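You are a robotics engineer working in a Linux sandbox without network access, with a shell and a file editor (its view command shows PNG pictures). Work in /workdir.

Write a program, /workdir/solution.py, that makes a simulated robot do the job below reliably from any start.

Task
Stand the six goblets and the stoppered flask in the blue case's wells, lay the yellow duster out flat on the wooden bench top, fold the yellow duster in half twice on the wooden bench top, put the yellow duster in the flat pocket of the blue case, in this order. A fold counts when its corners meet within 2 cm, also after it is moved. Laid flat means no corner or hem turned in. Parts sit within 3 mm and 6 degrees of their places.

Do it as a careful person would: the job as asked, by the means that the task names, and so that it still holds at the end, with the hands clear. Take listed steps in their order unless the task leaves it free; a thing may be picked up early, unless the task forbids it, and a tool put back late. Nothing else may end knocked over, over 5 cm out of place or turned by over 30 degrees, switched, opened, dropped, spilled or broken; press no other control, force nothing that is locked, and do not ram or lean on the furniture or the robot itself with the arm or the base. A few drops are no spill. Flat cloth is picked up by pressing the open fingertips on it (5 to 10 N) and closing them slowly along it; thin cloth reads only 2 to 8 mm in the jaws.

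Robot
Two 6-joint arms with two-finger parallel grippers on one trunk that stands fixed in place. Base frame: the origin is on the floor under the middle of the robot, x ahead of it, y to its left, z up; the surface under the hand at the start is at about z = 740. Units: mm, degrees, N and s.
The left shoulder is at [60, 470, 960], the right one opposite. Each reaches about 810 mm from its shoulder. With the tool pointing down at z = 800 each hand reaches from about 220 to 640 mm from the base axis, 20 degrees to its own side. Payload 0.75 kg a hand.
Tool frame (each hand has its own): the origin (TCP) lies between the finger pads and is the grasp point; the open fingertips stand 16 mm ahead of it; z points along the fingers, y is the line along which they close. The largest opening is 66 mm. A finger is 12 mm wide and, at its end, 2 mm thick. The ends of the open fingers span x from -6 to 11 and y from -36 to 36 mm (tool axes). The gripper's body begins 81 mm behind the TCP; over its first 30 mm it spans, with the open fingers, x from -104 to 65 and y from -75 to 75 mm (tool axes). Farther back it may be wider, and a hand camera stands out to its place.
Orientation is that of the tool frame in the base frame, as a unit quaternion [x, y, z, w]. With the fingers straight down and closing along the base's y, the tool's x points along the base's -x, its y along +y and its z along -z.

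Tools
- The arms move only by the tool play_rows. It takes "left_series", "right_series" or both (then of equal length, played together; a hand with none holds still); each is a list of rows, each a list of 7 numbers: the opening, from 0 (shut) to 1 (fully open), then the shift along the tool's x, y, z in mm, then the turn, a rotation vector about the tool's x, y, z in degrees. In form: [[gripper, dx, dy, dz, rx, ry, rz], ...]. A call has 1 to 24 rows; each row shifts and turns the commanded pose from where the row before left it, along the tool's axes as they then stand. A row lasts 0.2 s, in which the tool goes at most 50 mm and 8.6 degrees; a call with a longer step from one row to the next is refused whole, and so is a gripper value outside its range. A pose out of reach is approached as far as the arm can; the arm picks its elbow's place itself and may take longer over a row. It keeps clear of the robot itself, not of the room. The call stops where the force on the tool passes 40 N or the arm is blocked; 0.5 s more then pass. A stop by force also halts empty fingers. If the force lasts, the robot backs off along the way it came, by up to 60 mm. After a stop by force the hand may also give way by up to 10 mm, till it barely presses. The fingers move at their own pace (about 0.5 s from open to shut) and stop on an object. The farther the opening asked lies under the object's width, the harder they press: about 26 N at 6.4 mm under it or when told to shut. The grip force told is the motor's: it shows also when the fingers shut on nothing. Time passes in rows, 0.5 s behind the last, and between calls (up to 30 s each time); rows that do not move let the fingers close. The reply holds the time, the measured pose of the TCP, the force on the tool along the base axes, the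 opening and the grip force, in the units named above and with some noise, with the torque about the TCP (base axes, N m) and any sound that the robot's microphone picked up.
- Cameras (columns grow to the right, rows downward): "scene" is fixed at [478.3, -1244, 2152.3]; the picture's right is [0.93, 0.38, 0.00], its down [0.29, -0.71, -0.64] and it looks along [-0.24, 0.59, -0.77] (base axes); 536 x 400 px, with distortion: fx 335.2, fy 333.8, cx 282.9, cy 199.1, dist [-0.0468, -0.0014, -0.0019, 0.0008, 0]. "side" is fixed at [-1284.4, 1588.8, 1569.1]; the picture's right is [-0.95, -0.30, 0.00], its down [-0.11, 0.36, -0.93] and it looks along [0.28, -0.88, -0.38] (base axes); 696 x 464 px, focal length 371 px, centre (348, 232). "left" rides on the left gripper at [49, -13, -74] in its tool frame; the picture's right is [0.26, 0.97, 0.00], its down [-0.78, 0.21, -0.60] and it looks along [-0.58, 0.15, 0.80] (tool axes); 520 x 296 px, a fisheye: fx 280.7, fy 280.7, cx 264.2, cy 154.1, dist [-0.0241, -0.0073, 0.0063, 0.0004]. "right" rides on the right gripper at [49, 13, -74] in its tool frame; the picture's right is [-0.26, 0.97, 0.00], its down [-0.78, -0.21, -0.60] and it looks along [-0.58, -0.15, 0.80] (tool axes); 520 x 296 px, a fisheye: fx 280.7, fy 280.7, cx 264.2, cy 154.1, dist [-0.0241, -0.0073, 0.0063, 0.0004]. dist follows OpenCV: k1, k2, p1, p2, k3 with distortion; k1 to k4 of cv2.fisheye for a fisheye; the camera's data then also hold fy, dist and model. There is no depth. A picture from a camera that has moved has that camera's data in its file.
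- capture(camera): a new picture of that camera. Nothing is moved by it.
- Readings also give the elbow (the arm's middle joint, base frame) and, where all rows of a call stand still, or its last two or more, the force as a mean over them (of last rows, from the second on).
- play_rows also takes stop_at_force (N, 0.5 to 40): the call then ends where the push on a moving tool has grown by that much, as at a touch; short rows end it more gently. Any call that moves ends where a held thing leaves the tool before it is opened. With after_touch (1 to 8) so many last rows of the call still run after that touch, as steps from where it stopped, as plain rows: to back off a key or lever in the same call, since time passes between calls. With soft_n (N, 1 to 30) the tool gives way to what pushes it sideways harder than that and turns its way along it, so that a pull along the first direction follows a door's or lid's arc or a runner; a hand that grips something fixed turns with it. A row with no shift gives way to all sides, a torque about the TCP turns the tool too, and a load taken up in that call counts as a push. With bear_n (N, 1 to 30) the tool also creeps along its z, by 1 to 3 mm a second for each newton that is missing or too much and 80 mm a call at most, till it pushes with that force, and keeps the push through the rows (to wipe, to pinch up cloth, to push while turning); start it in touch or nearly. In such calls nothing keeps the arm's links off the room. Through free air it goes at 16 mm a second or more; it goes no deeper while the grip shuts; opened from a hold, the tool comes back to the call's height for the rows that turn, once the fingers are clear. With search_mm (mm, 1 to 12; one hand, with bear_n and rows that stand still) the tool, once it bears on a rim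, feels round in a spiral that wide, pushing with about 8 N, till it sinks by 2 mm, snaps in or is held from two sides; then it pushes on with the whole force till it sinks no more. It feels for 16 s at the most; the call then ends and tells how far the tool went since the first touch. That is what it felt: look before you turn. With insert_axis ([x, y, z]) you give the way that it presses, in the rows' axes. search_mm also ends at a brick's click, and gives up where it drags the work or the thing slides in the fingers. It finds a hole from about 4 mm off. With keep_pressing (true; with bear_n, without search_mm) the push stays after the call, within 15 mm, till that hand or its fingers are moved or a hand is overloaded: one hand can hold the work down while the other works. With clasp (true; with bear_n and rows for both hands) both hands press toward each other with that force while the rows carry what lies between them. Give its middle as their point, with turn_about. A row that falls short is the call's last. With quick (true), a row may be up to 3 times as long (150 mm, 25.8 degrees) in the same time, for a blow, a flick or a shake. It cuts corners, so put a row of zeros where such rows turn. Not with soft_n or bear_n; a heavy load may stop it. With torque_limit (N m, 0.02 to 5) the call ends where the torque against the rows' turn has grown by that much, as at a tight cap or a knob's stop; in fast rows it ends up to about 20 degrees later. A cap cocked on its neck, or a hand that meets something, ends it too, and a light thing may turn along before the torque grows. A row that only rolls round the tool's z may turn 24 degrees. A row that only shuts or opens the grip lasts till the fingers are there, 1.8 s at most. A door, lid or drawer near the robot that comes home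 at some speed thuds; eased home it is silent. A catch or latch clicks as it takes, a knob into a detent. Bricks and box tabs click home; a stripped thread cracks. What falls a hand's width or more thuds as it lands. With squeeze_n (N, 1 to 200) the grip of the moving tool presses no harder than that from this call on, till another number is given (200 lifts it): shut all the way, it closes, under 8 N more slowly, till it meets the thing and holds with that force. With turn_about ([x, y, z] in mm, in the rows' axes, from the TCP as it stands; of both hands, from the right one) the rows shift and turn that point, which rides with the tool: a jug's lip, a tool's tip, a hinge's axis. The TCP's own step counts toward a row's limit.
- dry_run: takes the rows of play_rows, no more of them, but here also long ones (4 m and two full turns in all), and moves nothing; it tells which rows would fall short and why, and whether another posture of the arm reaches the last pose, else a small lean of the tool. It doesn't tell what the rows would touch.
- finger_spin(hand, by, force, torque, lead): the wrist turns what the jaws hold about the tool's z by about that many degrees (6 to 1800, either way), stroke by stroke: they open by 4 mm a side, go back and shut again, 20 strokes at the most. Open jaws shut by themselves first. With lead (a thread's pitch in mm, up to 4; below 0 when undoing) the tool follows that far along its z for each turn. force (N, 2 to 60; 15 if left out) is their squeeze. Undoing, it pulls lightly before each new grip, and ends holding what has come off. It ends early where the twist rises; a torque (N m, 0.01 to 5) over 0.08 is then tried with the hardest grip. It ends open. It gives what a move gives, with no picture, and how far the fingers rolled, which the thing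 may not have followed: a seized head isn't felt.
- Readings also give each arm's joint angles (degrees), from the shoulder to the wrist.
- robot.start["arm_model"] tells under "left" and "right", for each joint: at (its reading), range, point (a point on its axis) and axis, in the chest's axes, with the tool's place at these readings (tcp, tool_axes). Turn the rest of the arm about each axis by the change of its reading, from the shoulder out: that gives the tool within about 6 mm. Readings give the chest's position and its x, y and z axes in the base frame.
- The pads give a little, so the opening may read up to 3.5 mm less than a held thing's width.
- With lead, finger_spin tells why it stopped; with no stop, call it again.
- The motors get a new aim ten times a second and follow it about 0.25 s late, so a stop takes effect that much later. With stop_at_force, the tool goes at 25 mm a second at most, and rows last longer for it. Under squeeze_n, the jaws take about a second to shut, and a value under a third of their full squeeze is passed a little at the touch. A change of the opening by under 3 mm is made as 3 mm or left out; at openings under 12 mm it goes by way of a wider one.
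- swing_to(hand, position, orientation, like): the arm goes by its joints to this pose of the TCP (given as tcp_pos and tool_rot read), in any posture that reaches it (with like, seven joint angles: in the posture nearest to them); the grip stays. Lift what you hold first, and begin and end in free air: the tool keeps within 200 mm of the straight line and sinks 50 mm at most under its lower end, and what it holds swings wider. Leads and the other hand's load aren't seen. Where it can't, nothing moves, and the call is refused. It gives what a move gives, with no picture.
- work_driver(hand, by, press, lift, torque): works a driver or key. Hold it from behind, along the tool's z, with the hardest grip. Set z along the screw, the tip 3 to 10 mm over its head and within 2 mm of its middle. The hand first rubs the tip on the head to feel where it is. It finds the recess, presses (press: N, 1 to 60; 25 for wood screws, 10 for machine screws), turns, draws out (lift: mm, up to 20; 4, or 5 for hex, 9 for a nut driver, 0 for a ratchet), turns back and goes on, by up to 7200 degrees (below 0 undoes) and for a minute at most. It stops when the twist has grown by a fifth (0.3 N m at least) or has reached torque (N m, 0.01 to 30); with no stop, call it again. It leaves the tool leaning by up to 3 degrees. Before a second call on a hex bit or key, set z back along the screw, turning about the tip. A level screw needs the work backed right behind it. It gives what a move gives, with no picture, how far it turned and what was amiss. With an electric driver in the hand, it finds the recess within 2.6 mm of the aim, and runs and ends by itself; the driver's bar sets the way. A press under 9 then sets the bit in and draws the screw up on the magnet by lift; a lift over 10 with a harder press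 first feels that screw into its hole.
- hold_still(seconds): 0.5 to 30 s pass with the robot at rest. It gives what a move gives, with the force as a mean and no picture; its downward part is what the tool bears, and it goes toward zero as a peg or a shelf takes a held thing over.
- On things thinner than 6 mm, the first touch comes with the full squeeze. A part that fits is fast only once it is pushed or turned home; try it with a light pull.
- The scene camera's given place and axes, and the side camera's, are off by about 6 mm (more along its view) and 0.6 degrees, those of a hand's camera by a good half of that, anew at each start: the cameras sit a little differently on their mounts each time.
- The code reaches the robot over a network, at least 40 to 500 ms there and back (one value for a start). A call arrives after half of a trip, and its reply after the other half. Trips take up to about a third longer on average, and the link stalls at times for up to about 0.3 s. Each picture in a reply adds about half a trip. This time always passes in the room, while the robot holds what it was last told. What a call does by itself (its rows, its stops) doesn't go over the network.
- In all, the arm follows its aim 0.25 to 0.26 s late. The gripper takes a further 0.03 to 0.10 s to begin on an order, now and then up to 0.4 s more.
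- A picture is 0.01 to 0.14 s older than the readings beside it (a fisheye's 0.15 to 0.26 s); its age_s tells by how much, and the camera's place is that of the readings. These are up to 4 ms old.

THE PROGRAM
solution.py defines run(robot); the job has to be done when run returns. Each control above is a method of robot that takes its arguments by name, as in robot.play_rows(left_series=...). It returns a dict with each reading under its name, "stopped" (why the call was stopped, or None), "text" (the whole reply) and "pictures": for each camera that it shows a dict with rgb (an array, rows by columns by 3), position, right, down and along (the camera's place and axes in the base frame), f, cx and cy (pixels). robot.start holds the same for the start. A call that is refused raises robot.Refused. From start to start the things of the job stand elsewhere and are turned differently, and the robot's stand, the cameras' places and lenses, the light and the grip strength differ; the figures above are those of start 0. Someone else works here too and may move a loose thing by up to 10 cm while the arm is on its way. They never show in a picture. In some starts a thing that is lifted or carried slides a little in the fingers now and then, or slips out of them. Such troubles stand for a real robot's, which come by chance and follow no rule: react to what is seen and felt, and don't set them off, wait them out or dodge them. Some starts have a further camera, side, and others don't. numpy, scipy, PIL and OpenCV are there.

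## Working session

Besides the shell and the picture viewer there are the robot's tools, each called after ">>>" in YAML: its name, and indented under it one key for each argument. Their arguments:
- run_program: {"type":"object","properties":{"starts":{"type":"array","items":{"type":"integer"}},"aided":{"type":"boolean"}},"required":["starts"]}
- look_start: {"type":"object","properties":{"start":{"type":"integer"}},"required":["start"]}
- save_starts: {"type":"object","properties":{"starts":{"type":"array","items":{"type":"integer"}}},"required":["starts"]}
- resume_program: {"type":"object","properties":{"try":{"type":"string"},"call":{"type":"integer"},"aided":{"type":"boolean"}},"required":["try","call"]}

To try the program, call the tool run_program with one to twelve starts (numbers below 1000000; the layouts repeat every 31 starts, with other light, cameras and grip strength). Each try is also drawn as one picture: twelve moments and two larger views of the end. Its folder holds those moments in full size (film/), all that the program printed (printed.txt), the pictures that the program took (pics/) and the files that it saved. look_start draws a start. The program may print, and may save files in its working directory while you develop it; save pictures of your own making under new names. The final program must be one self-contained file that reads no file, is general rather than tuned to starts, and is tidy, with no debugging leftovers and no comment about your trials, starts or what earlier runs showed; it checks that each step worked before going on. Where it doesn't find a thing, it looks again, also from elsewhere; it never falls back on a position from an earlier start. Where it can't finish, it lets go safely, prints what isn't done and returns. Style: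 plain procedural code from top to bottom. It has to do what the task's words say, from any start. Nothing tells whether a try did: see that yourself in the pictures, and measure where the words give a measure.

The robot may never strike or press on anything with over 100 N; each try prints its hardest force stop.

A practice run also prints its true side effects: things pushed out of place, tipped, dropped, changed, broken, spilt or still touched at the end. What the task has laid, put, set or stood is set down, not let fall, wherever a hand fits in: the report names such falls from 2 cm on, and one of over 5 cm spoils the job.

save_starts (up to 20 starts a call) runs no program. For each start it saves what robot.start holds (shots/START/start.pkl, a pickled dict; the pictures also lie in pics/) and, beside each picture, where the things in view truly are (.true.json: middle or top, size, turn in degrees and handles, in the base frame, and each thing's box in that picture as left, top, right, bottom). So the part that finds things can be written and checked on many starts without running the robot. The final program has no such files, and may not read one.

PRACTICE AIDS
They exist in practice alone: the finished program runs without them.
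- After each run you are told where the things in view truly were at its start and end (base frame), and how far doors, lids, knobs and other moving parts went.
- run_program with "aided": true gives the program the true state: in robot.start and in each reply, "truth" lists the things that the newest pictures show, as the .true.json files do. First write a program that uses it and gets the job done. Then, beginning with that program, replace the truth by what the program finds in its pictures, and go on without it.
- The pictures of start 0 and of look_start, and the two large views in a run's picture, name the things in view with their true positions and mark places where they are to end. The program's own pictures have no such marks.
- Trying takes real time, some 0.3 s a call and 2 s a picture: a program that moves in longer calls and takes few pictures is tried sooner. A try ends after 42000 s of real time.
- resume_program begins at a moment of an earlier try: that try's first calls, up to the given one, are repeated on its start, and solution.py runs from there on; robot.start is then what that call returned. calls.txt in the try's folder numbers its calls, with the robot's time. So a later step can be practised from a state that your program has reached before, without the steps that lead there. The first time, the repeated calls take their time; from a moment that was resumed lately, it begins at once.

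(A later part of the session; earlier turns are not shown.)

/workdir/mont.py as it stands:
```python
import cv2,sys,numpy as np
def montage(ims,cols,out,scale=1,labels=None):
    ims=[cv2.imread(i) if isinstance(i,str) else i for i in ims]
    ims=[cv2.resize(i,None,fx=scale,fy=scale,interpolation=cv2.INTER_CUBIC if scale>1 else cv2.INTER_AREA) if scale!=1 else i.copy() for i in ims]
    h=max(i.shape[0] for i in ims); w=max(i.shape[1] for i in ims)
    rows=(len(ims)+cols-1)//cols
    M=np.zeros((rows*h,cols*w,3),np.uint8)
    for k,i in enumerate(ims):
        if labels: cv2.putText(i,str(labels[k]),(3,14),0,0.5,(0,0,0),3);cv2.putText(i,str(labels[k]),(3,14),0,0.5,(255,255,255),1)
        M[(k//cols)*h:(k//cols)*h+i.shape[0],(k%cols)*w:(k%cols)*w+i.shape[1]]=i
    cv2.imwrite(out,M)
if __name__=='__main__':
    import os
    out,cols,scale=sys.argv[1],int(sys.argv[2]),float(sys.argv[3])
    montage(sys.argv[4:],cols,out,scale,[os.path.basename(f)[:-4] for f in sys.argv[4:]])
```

View /workdir/v/a.png

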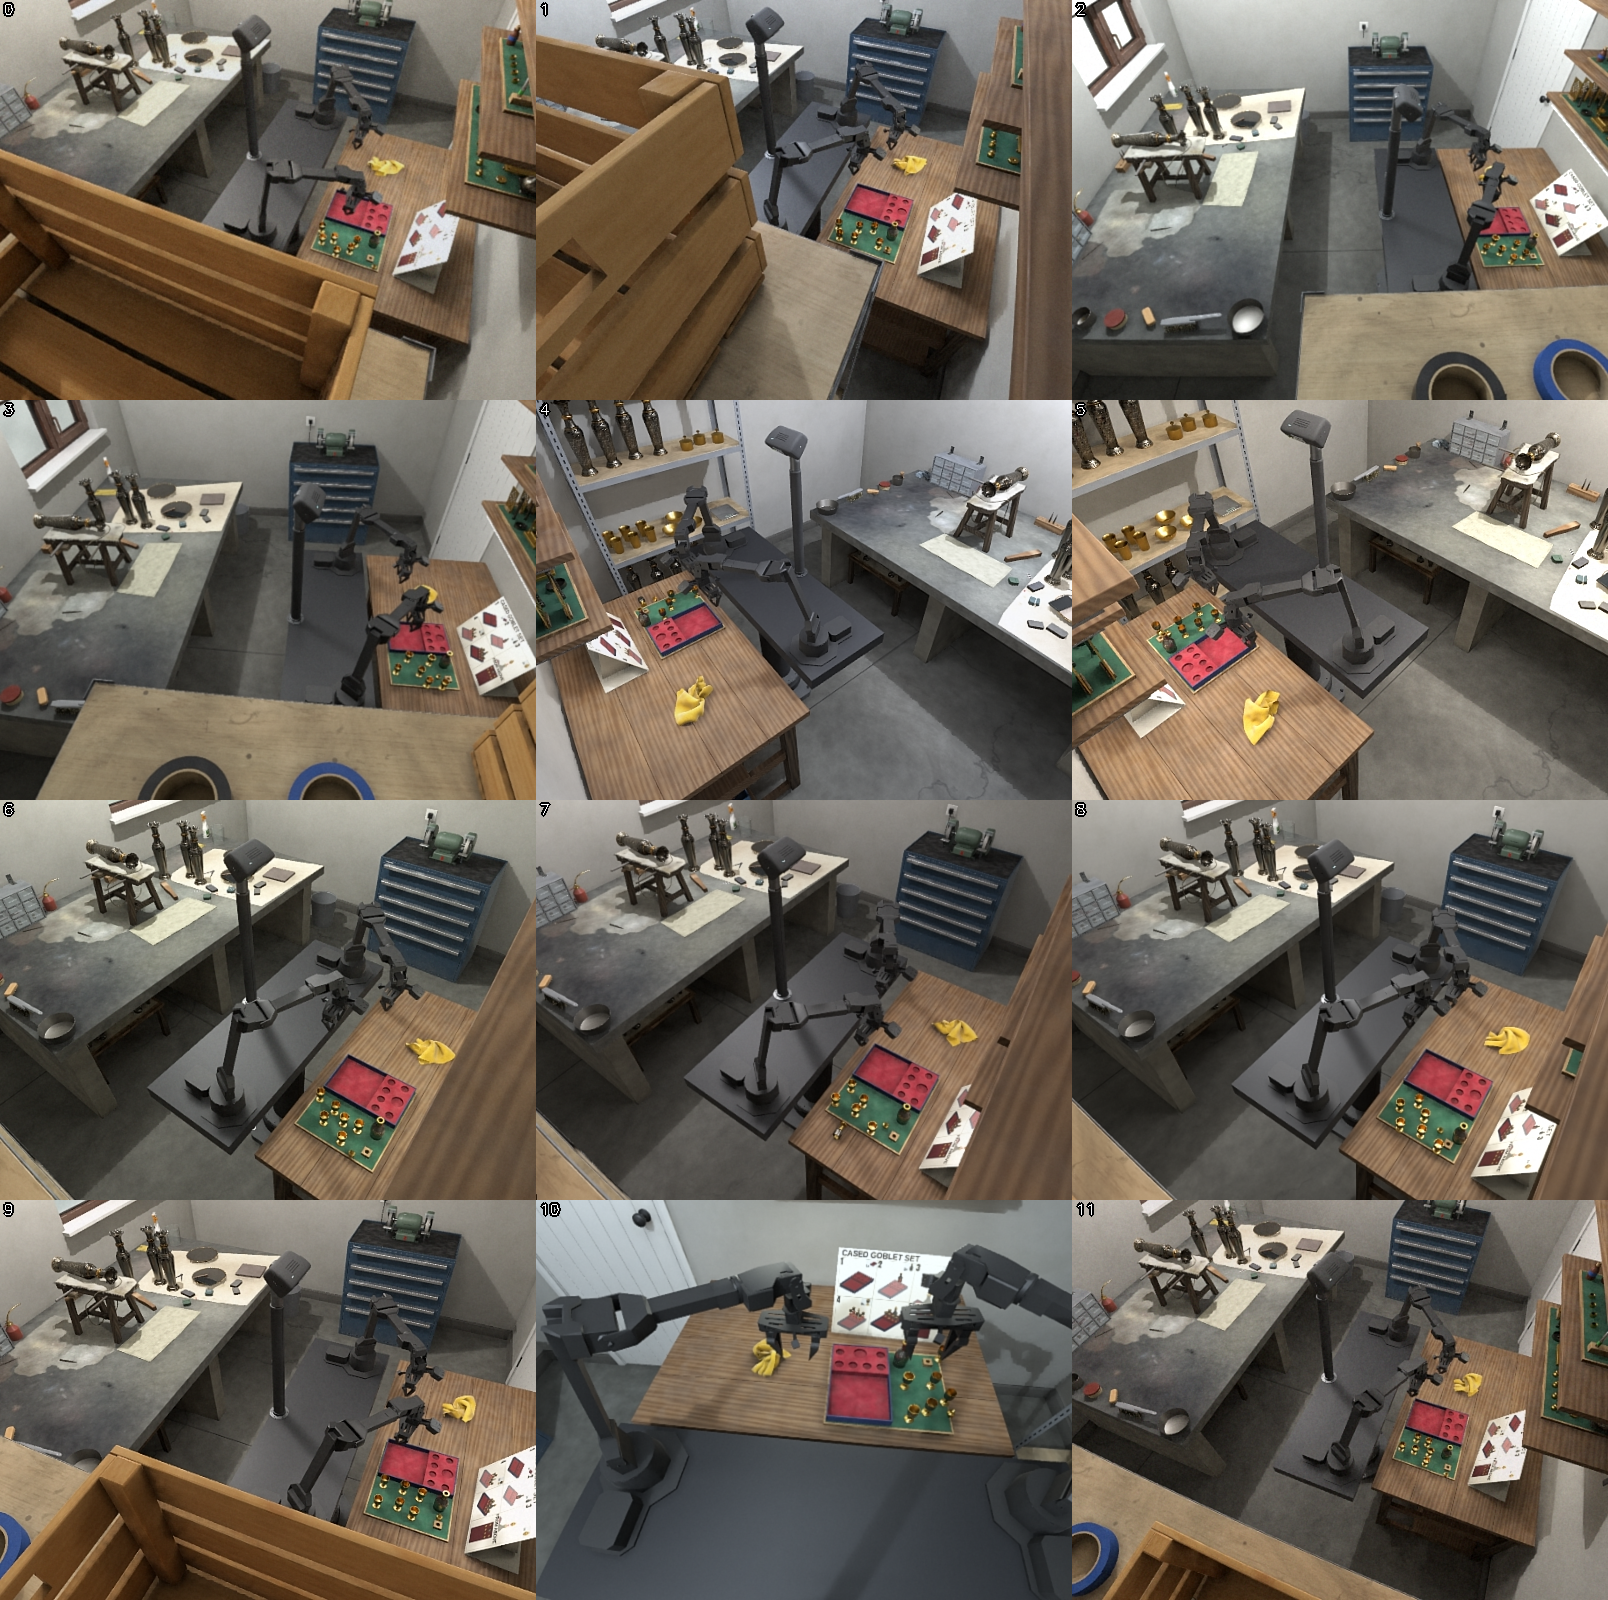

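View /workdir/v/b.png

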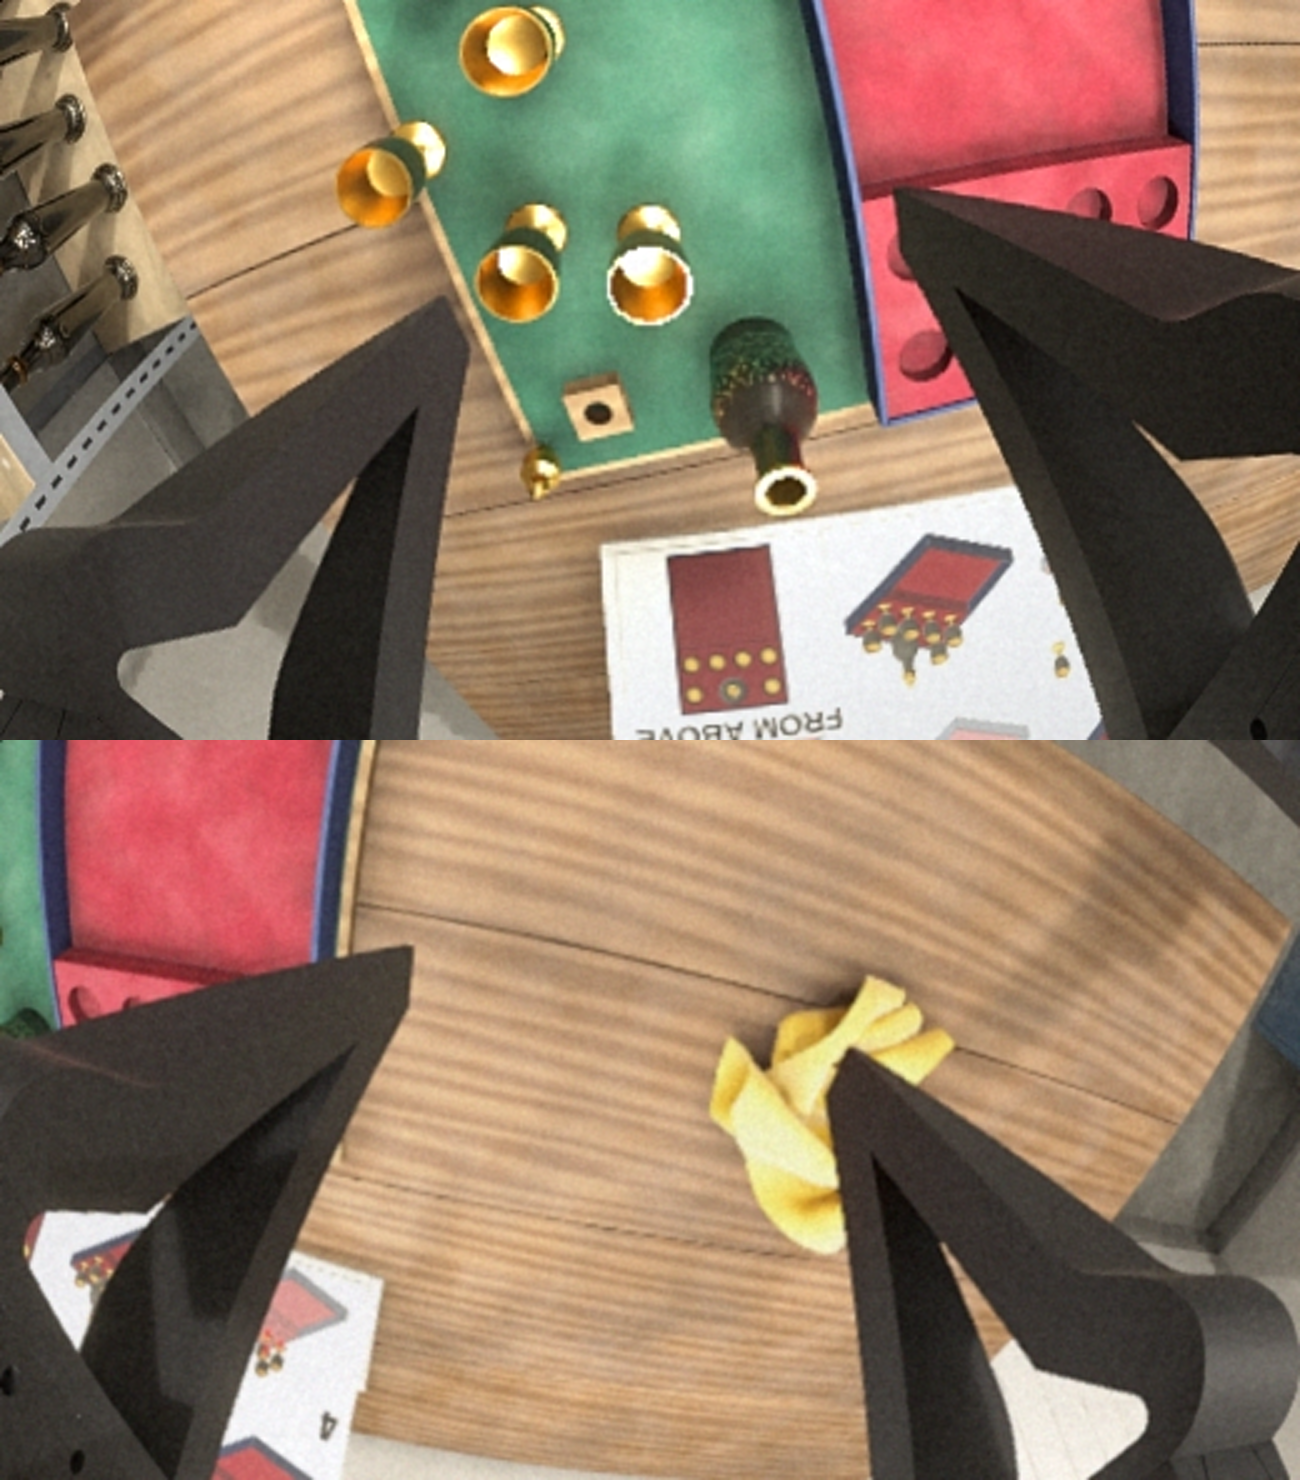

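```bash
cd /workdir; python3 -c "
from mont import *
montage([f'shots/{i}/pics/000_scene.png' for i in range(12,24)],3,'v/a.png',1,list(range(12,24)))
montage([f'shots/{i}/pics/000_right.png' for i in range(1,16)],3,'v/b.png',1,list(range(1,16)))
"
python3 - <<'E'
import json,glob,pickle
for s in range(31):
    T={}
    for f in glob.glob(f'shots/{s}/pics/*.true.json'):
        for t in json.load(open(f))['things']:
            T[(t['name'],tuple(t.get('centre',t.get('top'))))]=t
    o=[]
    by=[t for t in T.values() if 'board' in t['name']][0]['centre'][1]
    for (n,c),t in T.items():
        if n in('small goblet','flask stopper','engraved flask'): o.append(f"{n.split()[-1][0]}:{int(c[0])},{int(c[1]-by)},{int(c[2])}"+(f" TILT{t['tilt']}" if t['tilt'] else ''))
    print(s,by,' '.join(sorted(o)))
E
```

```text
0 -210.0 f:555,-65,805 g:298,-84,782 g:320,-150,782 g:371,-123,782 g:403,-191,782 g:460,-150,782 g:476,-99,782 s:586,-192,771
1 -160.0 f:555,-65,805 g:306,-119,782 g:332,-175,782 g:401,-165,782 g:401,-95,782 g:467,-70,782 g:515,-148,782 s:560,-150,773
2 -110.0 f:569,-80,805 g:305,-107,782 g:372,-54,782 g:386,-123,782 g:431,-179,782 g:479,-90,782 g:505,-153,782 s:563,-217,751 TILT117
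3 -110.0 f:555,-65,805 g:310,-131,782 g:375,-51,782 g:423,-134,782 g:450,-192,782 g:484,-62,782 g:522,-199,782 s:511,-147,771
4 -160.0 f:587,-65,805 g:295,-102,782 g:303,-173,782 g:410,-153,782 g:443,-96,782 g:498,-44,782 g:549,-239,756 TILT90 s:487,-231,751 TILT90
5 -110.0 f:555,-65,805 g:320,-65,782 g:356,-163,782 g:402,-73,782 g:460,-150,782 g:473,-91,782 g:544,-194,782 s:523,-141,771
6 -160.0 f:555,-65,805 g:305,-55,782 g:370,-135,782 g:382,-72,782 g:434,-98,782 g:464,-168,782 g:491,-91,782 s:519,-189,771
7 -160.0 f:555,-65,805 g:300,-155,782 g:320,-65,782 g:377,-241,756 TILT90 g:390,-150,782 g:395,-97,782 g:478,-181,782 s:514,-132,771
8 -160.0 f:583,-106,805 g:339,-121,782 g:380,-193,782 g:390,-65,782 g:439,-107,782 g:459,-173,782 g:535,-191,782 s:513,-120,771
9 -110.0 f:555,-65,805 g:320,-150,782 g:324,-46,782 g:401,-130,782 g:405,-46,782 g:460,-150,782 g:475,-56,782 s:559,-119,771
10 -160.0 f:550,-50,805 g:320,-65,782 g:350,-122,782 g:394,-187,782 g:447,-61,782 g:458,-151,782 g:585,-196,782 s:343,-193,771
11 -110.0 f:535,-87,805 g:308,-134,782 g:369,-56,782 g:376,-127,782 g:430,-61,782 g:446,-173,782 g:453,-114,782 s:560,-193,771
12 -160.0 f:555,-65,805 g:314,-124,782 g:320,-65,782 g:374,-58,782 g:392,-188,782 g:466,-181,782 g:484,-68,782 s:544,-197,771
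13 -210.0 f:586,-56,805 g:320,-65,782 g:332,-124,782 g:374,-55,782 g:420,-131,782 g:504,-151,782 g:504,-85,782 s:386,-191,771
14 -160.0 f:555,-65,805 g:308,-187,782 g:320,-65,782 g:379,-118,782 g:453,-119,782 g:460,-65,782 g:492,-178,782 s:620,-236,751 TILT90
15 -160.0 f:570,-95,805 g:307,-174,782 g:320,-65,782 g:385,-189,782 g:390,-130,782 g:460,-65,782 g:491,-137,782 s:411,-82,771
16 -160.0 f:589,-106,805 g:320,-96,782 g:375,-168,782 g:391,-69,782 g:444,-162,782 g:511,-182,782 g:518,-111,782 s:574,-187,771
17 -160.0 f:554,-90,805 g:311,-198,782 g:320,-65,782 g:371,-180,782 g:404,-83,782 g:484,-150,782 g:487,-91,782 s:531,-168,771
18 -160.0 f:555,-65,805 g:298,-88,782 g:307,-163,782 g:387,-80,782 g:444,-161,782 g:489,-66,782 g:505,-184,782 s:393,-131,771
19 -210.0 f:555,-65,805 g:320,-150,782 g:320,-65,782 g:384,-96,782 g:390,-150,782 g:460,-65,782 g:484,-173,782
20 -160.0 f:555,-65,805 g:294,-180,782 g:324,-92,782 g:387,-240,756 TILT90 g:414,-118,782 g:460,-65,782 g:513,-125,782 s:506,-193,771
21 -110.0 f:555,-65,805 g:302,-57,782 g:319,-115,782 g:388,-44,782 g:390,-150,782 g:497,-171,782 g:583,-197,782 s:588,-122,771
22 -210.0 f:525,-54,805 g:320,-65,782 g:355,-139,782 g:428,-87,782 g:465,-170,782 g:543,-118,782 g:584,-57,782 s:524,-186,771
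23 -110.0 f:555,-65,805 g:304,-121,782 g:308,-53,782 g:390,-65,782 g:402,-153,782 g:479,-92,782 g:514,-191,782 s:490,-138,771
24 -110.0 f:544,-60,805 g:335,-183,782 g:390,-150,782 g:390,-65,782 g:470,-44,782 g:516,-133,782 g:576,-243,756 TILT90 s:461,-177,771
25 -160.0 f:555,-65,805 g:320,-150,782 g:320,-65,782 g:380,-121,782 g:430,-61,782 g:483,-76,782 g:529,-151,782 s:379,-186,771
26 -160.0 f:567,-95,805 g:293,-166,782 g:315,-101,782 g:358,-167,782 g:376,-86,782 g:439,-43,782 g:510,-169,782 s:565,-179,771
27 -160.0 f:527,-51,805 g:297,-137,782 g:390,-65,782 g:400,-188,782 g:428,-120,782 g:460,-65,782 g:506,-158,782 s:560,-150,773
28 -160.0 f:555,-65,805 g:293,-107,782 g:306,-172,782 g:370,-86,782 g:397,-191,782 g:460,-65,782 g:473,-127,782 s:503,-45,771
29 -210.0 f:555,-65,805 g:320,-150,782 g:390,-150,782 g:390,-65,782 g:444,-161,782 g:464,-103,782 g:538,-198,782 s:337,-98,771
30 -160.0 f:516,-86,805 g:296,-77,782 g:323,-165,782 g:382,-58,782 g:399,-112,782 g:460,-65,782 g:505,-161,782 s:581,-120,771
```

View /workdir/v/a.png

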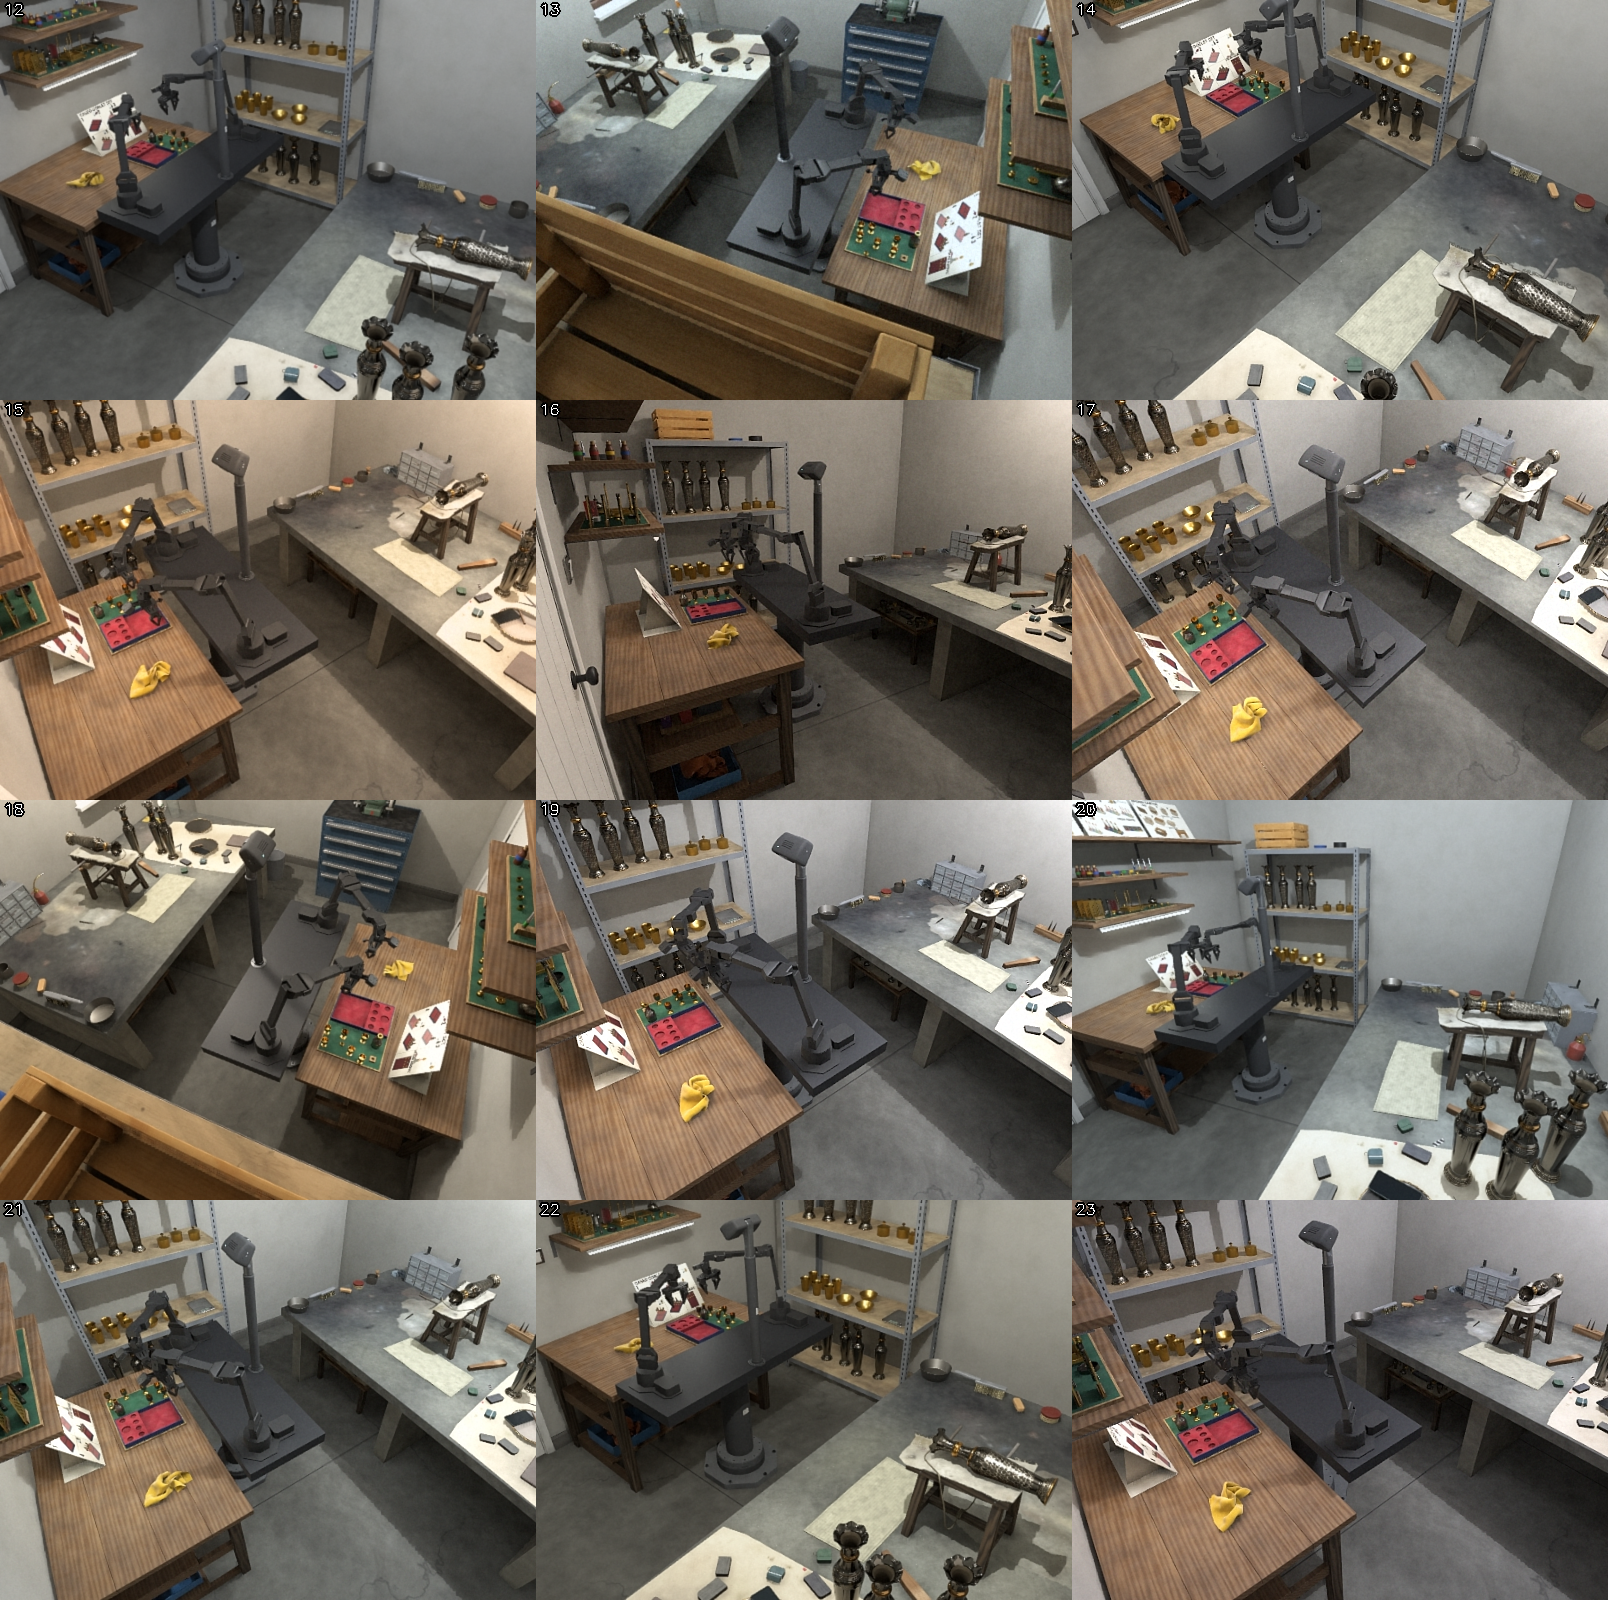

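View /workdir/v/b.png

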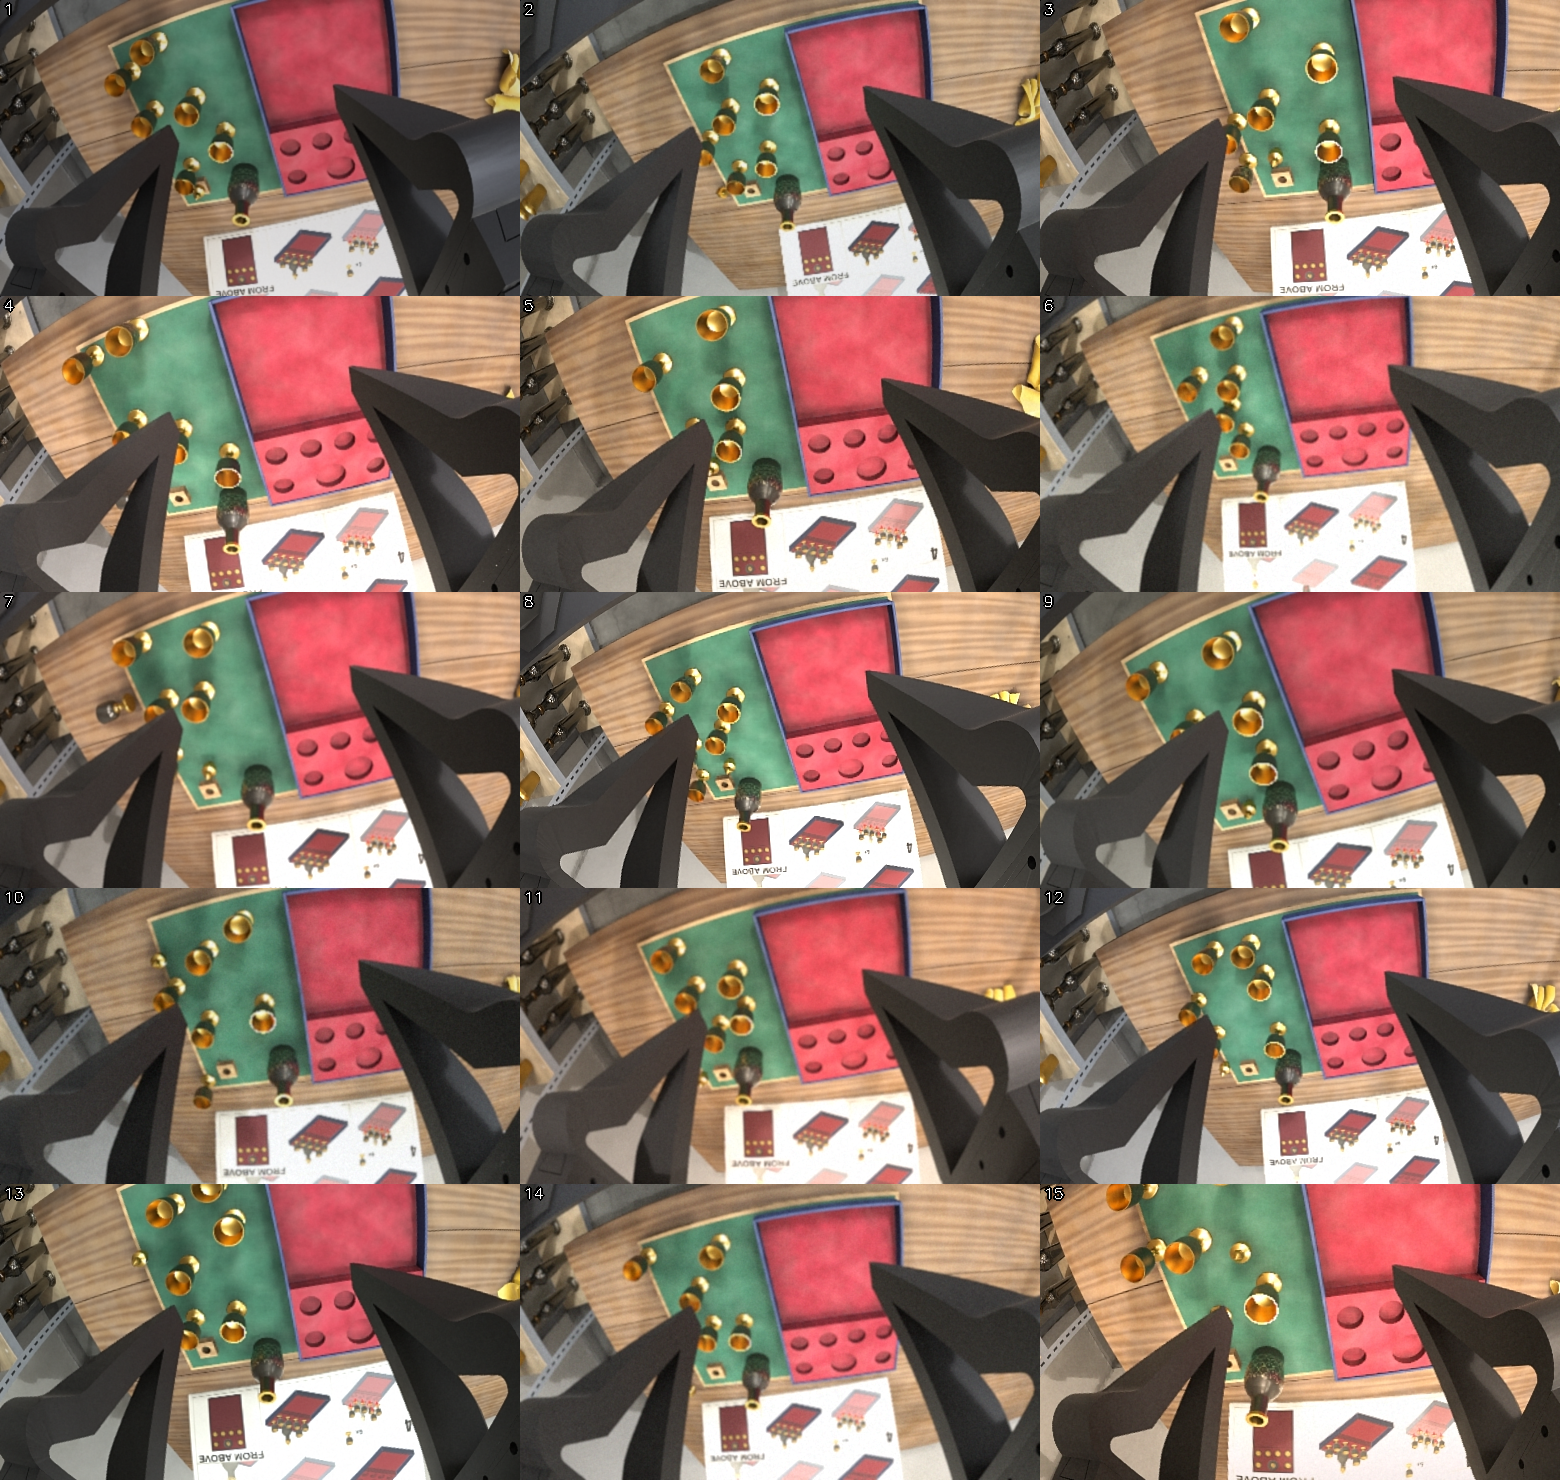

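```bash
cd /workdir; cat > solution.py <<'E'
import numpy as np, pickle, time, cv2
from scipy.spatial.transform import Rotation as Rot
LOG=[]
def run(robot):
    print([a for a in dir(robot) if not a.startswith('_')])
    print(robot.start.keys())
    print(robot.start.get('truth'))
    r=robot.start
    def show(tag,r):
        print('---',tag); print(r['text']); print(list(r.keys()), list(r.get('pictures',{}).keys()))
        LOG.append((tag,r))
    r=robot.play_rows(right_series=[[1,0,0,0,0,0,0]]*2); show('still',r)
    r=robot.play_rows(right_series=[[1,0,0,0,0,0,0]]*2); show('still',r)
    r=robot.play_rows(right_series=[[1,0,0,20,0,0,0]]*2); show('down40',r)
    r=robot.play_rows(right_series=[[1,0,0,-20,0,0,0]]*2); show('up40',r)
    r=robot.capture(camera='right'); show('cap',r)
    r=robot.dry_run(right_series=[[1,-400,0,0,0,0,0]]); show('dry',r)
    r=robot.play_rows(right_series=[[1,0,12,0,0,-7,0]]*6); show('tilt',r)
    r=robot.capture(camera='right'); show('cap',r)
    r=robot.hold_still(seconds=1); show('hold',r)
    pickle.dump(LOG,open('log.pkl','wb'))
E
```

```text
(no output)
```

>>> run_program:
  starts: [0]
  aided: true

```text
start 0: the program ran to its end; ended at 9 s after 9 calls; force stops 0; side effects: none; picture: runs/003_start0/film.png
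truly, at the start (base frame, mm): small goblet middle [298.0, -294.0, 782.0], turned -166.0 degrees; small goblet middle [320.0, -360.0, 782.0], turned -90.0 degrees; small goblet middle [403.0, -401.0, 782.0], turned -44.0 degrees; small goblet middle [371.0, -333.0, 782.0], turned 104.0 degrees; small goblet middle [476.0, -309.0, 782.0], turned 21.0 degrees; small goblet middle [460.0, -360.0, 782.0], turned -90.0 degrees; engraved flask middle [555.0, -275.0, 805.0], turned -90.0 degrees; flask stopper middle [586.0, -402.0, 771.0], turned -147.0 degrees; yellow duster middle [487.0, 283.0, 756.0], its own corners [[417.0, 275.0, 741.0], [419.0, 335.0, 764.0], [610.0, 336.0, 741.0], [460.0, 209.0, 745.0]], 25% lying open; wooden bench top top [630.0, 10.0, 740.0], turned 90.0 degrees; flat pocket of the blue case top [384.0, -117.0, 756.0], turned 90.0 degrees; goblet set board middle [445.0, -210.0, 753.0], turned -90.0 degrees; blue presentation case middle [445.0, -117.0, 767.0], turned -90.0 degrees; goblet set leaflet middle [797.0, -202.0, 873.0], turned -97.0 degrees
truly, at the end (base frame, mm): small goblet middle [298.0, -294.0, 782.0], turned -166.0 degrees; small goblet middle [320.0, -360.0, 782.0], turned -90.0 degrees; small goblet middle [403.0, -401.0, 782.0], turned -44.0 degrees; small goblet middle [371.0, -333.0, 782.0], turned 104.0 degrees; small goblet middle [476.0, -309.0, 782.0], turned 21.0 degrees; small goblet middle [460.0, -360.0, 782.0], turned -90.0 degrees; engraved flask middle [555.0, -275.0, 805.0], turned -90.0 degrees; flask stopper middle [586.0, -402.0, 771.0], turned -147.0 degrees; yellow duster middle [487.0, 283.0, 756.0], its own corners [[417.0, 275.0, 741.0], [419.0, 335.0, 764.0], [610.0, 336.0, 741.0], [460.0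, 209.0, 745.0]], 25% lying open; wooden bench top top [630.0, 10.0, 740.0], turned 90.0 degrees; flat pocket of the blue case top [384.0, -117.0, 756.0], turned 90.0 degrees; goblet set board middle [445.0, -210.0, 753.0], turned -90.0 degrees; blue presentation case middle [445.0, -117.0, 767.0], turned -90.0 degrees; goblet set leaflet middle [797.0, -202.0, 873.0], turned -97.0 degrees
'] []
--- tilt
clock: 6.7
left_tcp_pos: [334.6, 111.1, 1014.9]
left_tool_rot: [0.003, 1.0, 0.008, -0.004]
left_contact_force: [-0.4, 1.3, -1.0]
left_torque: [-0.13, 0.06, -0.01]
left_grip_width: 65.9
left_finger_force: 0.0
left_joint angles: [52.6, 19.4, 0.0, 72.2, -0.1, 89.4, 52.3]
left_elbow: [155.0, 346.1, 1223.0]
right_tcp_pos: [405.9, -215.3, 984.5]
right_tool_rot: [0.001, 0.938, -0.007, 0.347]
right_contact_force: [7.2, 8.7, 0.6]
right_torque: [-0.13, 0.11, -0.24]
right_grip_width: 65.9
right_finger_force: 0.1
right_joint angles: [50.0, 0.5, 0.0, 113.7, -43.9, 46.8, 75.5]
right_elbow: [99.8, -422.1, 1258.9]
right joints allow a turn about the tool's z of: [100.0, -250.0]
chest position: [0.1, 0.2, 960.0]
chest axes: [[1.0, 0.0, 0.0], [0.0, 1.0, 0.0], [0.0, 0.0, 1.0]]
['stopped', 'text', 'clock', 'left_tcp_pos', 'left_tool_rot', 'left_contact_force', 'left_torque', 'left_grip_width', 'left_finger_force', 'left_joint angles', 'left_elbow', 'right_tcp_pos', 'right_tool_rot', 'right_contact_force', 'right_torque', 'right_grip_width', 'right_finger_force', 'right_joint angles', 'right_elbow', "right joints allow a turn about the tool's z of", 'chest position', 'chest axes', 'truth', 'pictures'] []
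--- cap
taken
['stopped', 'text', 'taken', 'truth', 'pictures'] ['right']
--- hold
clock: 8.6
left_tcp_pos: [334.6, 111.1, 1014.8]
left_tool_rot: [0.003, 1.0, 0.008, -0.004]
left_contact_force: [-0.5, 1.5, -0.7]
left_mean force: [-0.71, 1.22, -0.44]
left_torque: [-0.1, 0.03, 0.01]
left_grip_width: 65.9
left_finger_force: 0.0
left_joint angles: [52.6, 19.4, 0.0, 72.2, -0.1, 89.4, 52.3]
left_elbow: [155.0, 346.1, 1223.0]
right_tcp_pos: [406.6, -215.7, 985.4]
right_tool_rot: [-0.002, 0.937, -0.008, 0.35]
right_contact_force: [6.4, 8.0, 0.8]
right_mean force: [6.54, 7.64, 1.12]
right_torque: [-0.17, 0.13, -0.22]
right_grip_width: 65.9
right_finger_force: 0.2
right_joint angles: [50.0, 0.5, 0.0, 113.8, -44.5, 46.8, 75.8]
right_elbow: [99.8, -422.1, 1258.9]
chest position: [0.1, 0.2, 960.0]
chest axes: [[1.0, 0.0, 0.0], [0.0, 1.0, 0.0], [0.0, 0.0, 1.0]]
['stopped', 'text', 'clock', 'left_tcp_pos', 'left_tool_rot', 'left_contact_force', 'left_mean force', 'left_torque', 'left_grip_width', 'left_finger_force', 'left_joint angles', 'left_elbow', 'right_tcp_pos', 'right_tool_rot', 'right_contact_force', 'right_mean force', 'right_torque', 'right_grip_width', 'right_finger_force', 'right_joint angles', 'right_elbow', 'chest position', 'chest axes', 'truth', 'pictures'] []
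```

```bash
cd /workdir; ls -R runs/003_start0; cat runs/003_start0/calls.txt; grep -E "^---|clock:|right_tcp_pos:|right_tool_rot:|right_joint angles:|^\['(cap|dry|Ref)|dict_keys" runs/003_start0/printed.txt | cut -c1-400; grep -A6 -e "--- dry" runs/003_start0/printed.txt | cut -c1-600; head -c 600 runs/003_start0/printed.txt
```

```text
runs/003_start0:
calls.txt
film
film.png
log.pkl
pics
printed.txt
solution.py

runs/003_start0/film:
00_0s.png
01_0s.png
02_0s.png
03_7s.png
04_7s.png
05_7s.png
06_7s.png
07_7s.png
08_7s.png
09_9s.png
10_9s.png
11_9s.png

runs/003_start0/pics:
000_left.json
000_left.png
000_right.json
000_right.png
000_scene.json
000_scene.png
000_side.json
000_side.png
005_right.json
005_right.png
009_right.json
009_right.png
1 1.0 s play_rows
2 2.1 s play_rows
3 3.2 s play_rows
4 4.3 s play_rows
5 4.5 s capture
6 4.8 s dry_run
7 6.7 s play_rows
8 6.8 s capture
9 8.6 s hold_still
['Refused', 'start']
dict_keys(['stopped', 'text', 'clock', 'left_tcp_pos', 'left_tool_rot', 'left_contact_force', 'left_torque', 'left_grip_width', 'left_finger_force', 'left_joint angles', 'left_elbow', 'right_tcp_pos', 'right_tool_rot', 'right_contact_force', 'right_torque', 'right_grip_width', 'right_finger_force', 'right_joint angles', 'right_elbow', 'chest position', 'chest axes', 'truth', 'pictures', 'arm_model
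--- still
clock: 1.0
right_tcp_pos: [405.9, -286.3, 988.1]
right_tool_rot: [-0.002, 1.0, -0.004, -0.007]
right_joint angles: [28.0, 8.1, 0.0, 93.6, 0.0, 79.3, 27.8]
--- still
clock: 2.1
right_tcp_pos: [405.9, -286.3, 988.2]
right_tool_rot: [-0.002, 1.0, -0.004, -0.006]
right_joint angles: [28.0, 8.1, 0.0, 93.6, 0.0, 79.3, 27.8]
--- down40
clock: 3.2
right_tcp_pos: [406.0, -286.1, 954.3]
right_tool_rot: [-0.002, 1.0, -0.002, -0.002]
right_joint angles: [28.0, 9.4, 0.0, 98.5, -0.1, 72.5, 27.8]
--- up40
clock: 4.3
right_tcp_pos: [405.1, -286.6, 980.7]
right_tool_rot: [-0.002, 1.0, -0.01, -0.016]
right_joint angles: [28.0, 9.0, 0.0, 93.9, -0.1, 79.3, 27.8]
--- cap
--- dry
--- tilt
clock: 6.7
right_tcp_pos: [405.9, -215.3, 984.5]
right_tool_rot: [0.001, 0.938, -0.007, 0.347]
right_joint angles: [50.0, 0.5, 0.0, 113.7, -43.9, 46.8, 75.5]
--- cap
--- hold
clock: 8.6
right_tcp_pos: [406.6, -215.7, 985.4]
right_tool_rot: [-0.002, 0.937, -0.008, 0.35]
right_joint angles: [50.0, 0.5, 0.0, 113.8, -44.5, 46.8, 75.8]
--- dry
right hand would fall short: row 1 (row 1: the arm is stretched; short by 220.0 mm and 0.0 degrees; no clear posture reaches the last pose from here)
['stopped', 'text', 'right hand would fall short', 'truth', 'pictures'] []
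--- tilt
clock: 6.7
left_tcp_pos: [334.6, 111.1, 1014.9]
left_tool_rot: [0.003, 1.0, 0.008, -0.004]
['Refused', 'start']
dict_keys(['stopped', 'text', 'clock', 'left_tcp_pos', 'left_tool_rot', 'left_contact_force', 'left_torque', 'left_grip_width', 'left_finger_force', 'left_joint angles', 'left_elbow', 'right_tcp_pos', 'right_tool_rot', 'right_contact_force', 'right_torque', 'right_grip_width', 'right_finger_force', 'right_joint angles', 'right_elbow', 'chest position', 'chest axes', 'truth', 'pictures', 'arm_model'])
[{'name': 'small goblet', 'centre': [298.0, -294.0, 782.0], 'size': [34.0, 34.0, 60.0], 'yaw': -166.0, 'tilt': 0, 'foot_top_z': [752.0, 812.0]}, {'name': 'small goblet', 'cent
```

```bash
cd /workdir; mkdir -p src; cat > src/x0.py <<'E'
import numpy as np, pickle, time, cv2
from scipy.spatial.transform import Rotation as Rot
LOG=[]; CMD={}; GR={'left':1,'right':1}; LAST={}
DOWN=np.diag([-1.,1,-1])
def rx(a): return Rot.from_euler('x',a,degrees=True).as_matrix()
def ry(a): return Rot.from_euler('y',a,degrees=True).as_matrix()
def rz(a): return Rot.from_euler('z',a,degrees=True).as_matrix()
def pose(p,R):
    T=np.eye(4);T[:3,:3]=R;T[:3,3]=p;return T
def read(r,h): return pose(r[h+'_tcp_pos'],Rot.from_quat(r[h+'_tool_rot']).as_matrix())
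def log(tag,r):
    LOG.append(dict(tag=tag,r=r,cmd={h:CMD[h].copy() for h in CMD},grip=dict(GR)))
    if 'clock' in r: LAST.update(r)
    return r
def init(robot):
    for h in ('left','right'): CMD[h]=read(robot.start,h)
    log('start',robot.start)
def rows_to(h,T,grip,v,w,n=None):
    A=CMD[h]; rv=Rot.from_matrix(A[:3,:3].T@T[:3,:3]).as_rotvec(degrees=True); d=T[:3,3]-A[:3,3]
    if n is None: n=int(max(1,np.ceil(np.linalg.norm(d)/v),np.ceil(np.linalg.norm(rv)/w)))
    rows=[];R=A[:3,:3]
    for i in range(n):
        rows.append([grip,*map(float,R.T@d/n),*map(float,rv/n)]); R=R@Rot.from_rotvec(rv/n,degrees=True).as_matrix()
    return rows
def move(robot,h,T,grip=None,v=40,w=8,still=0,tag='move',**kw):
    if grip is not None: GR[h]=grip
    rows=rows_to(h,T,GR[h],v,w)+[[GR[h],0,0,0,0,0,0]]*still
    CMD[h]=T.copy()
    while rows:
        r=robot.play_rows(**{h+'_series':rows[:24]},**kw); rows=rows[24:]
        if r['stopped']: print('stopped',r['stopped']); break
    return log(tag,r)
def cap(robot,c,tag='cap'): return log(tag,robot.capture(camera=c))
def truth(robot,name): return [t for t in robot.start['truth'] if name==t['name']]
def save(): pickle.dump(LOG,open('log.pkl','wb'))
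E
cat src/x0.py > solution.py; cat >> solution.py <<'E'
def run(robot):
    init(robot)
    t0=time.time()
    c=np.array(truth(robot,'blue presentation case')[0]['centre'])
    rng=np.random.default_rng(1)
    move(robot,'left',pose([330,400,1000],DOWN))
    for h,sg in (('right',-1),('left',1)):
        for i in range(24):
            yaw=rng.uniform(-60,60)-sg*15; pitch=rng.uniform(-20,30); roll=rng.uniform(-15,15)
            R=rz(yaw)@ry(pitch)@rx(roll)@DOWN
            al=R@np.array([-0.58,0.15*sg,0.8]); up=-R@np.array([-0.78,0.21*sg,-0.6])
            al=al+0.15*up
            tgt=c+[rng.uniform(0,70),rng.uniform(-30,30),0]
            z=rng.uniform(990,1150)
            cam=tgt-al*(z-tgt[2])/-al[2]
            p=cam-R@np.array([49,-13*sg,-74])
            S=np.array([60,470*sg,960]); wv=p-200*R[:,2]-S
            if np.linalg.norm(wv)>585 or p[0]<230 or p[2]<900: continue
            move(robot,h,pose(p,R),grip=[1,0,0.5][i%3],still=2)
            cap(robot,h)
        move(robot,h,pose([330,400*sg,1000],DOWN),grip=1)
        if h=='right':
            move(robot,h,pose([520,c[1]-90,960],ry(-40)@DOWN),grip=1,still=2)
            cap(robot,h,'leaflet')
            r=log('swing',robot.swing_to(hand=h,position=[330,-400,1000],orientation=[0,1,0,0])); print(r['text'])
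            CMD[h]=pose([330,-400,1000],DOWN)
    print(time.time()-t0)
    save()
E
```

```text
(no output)
```

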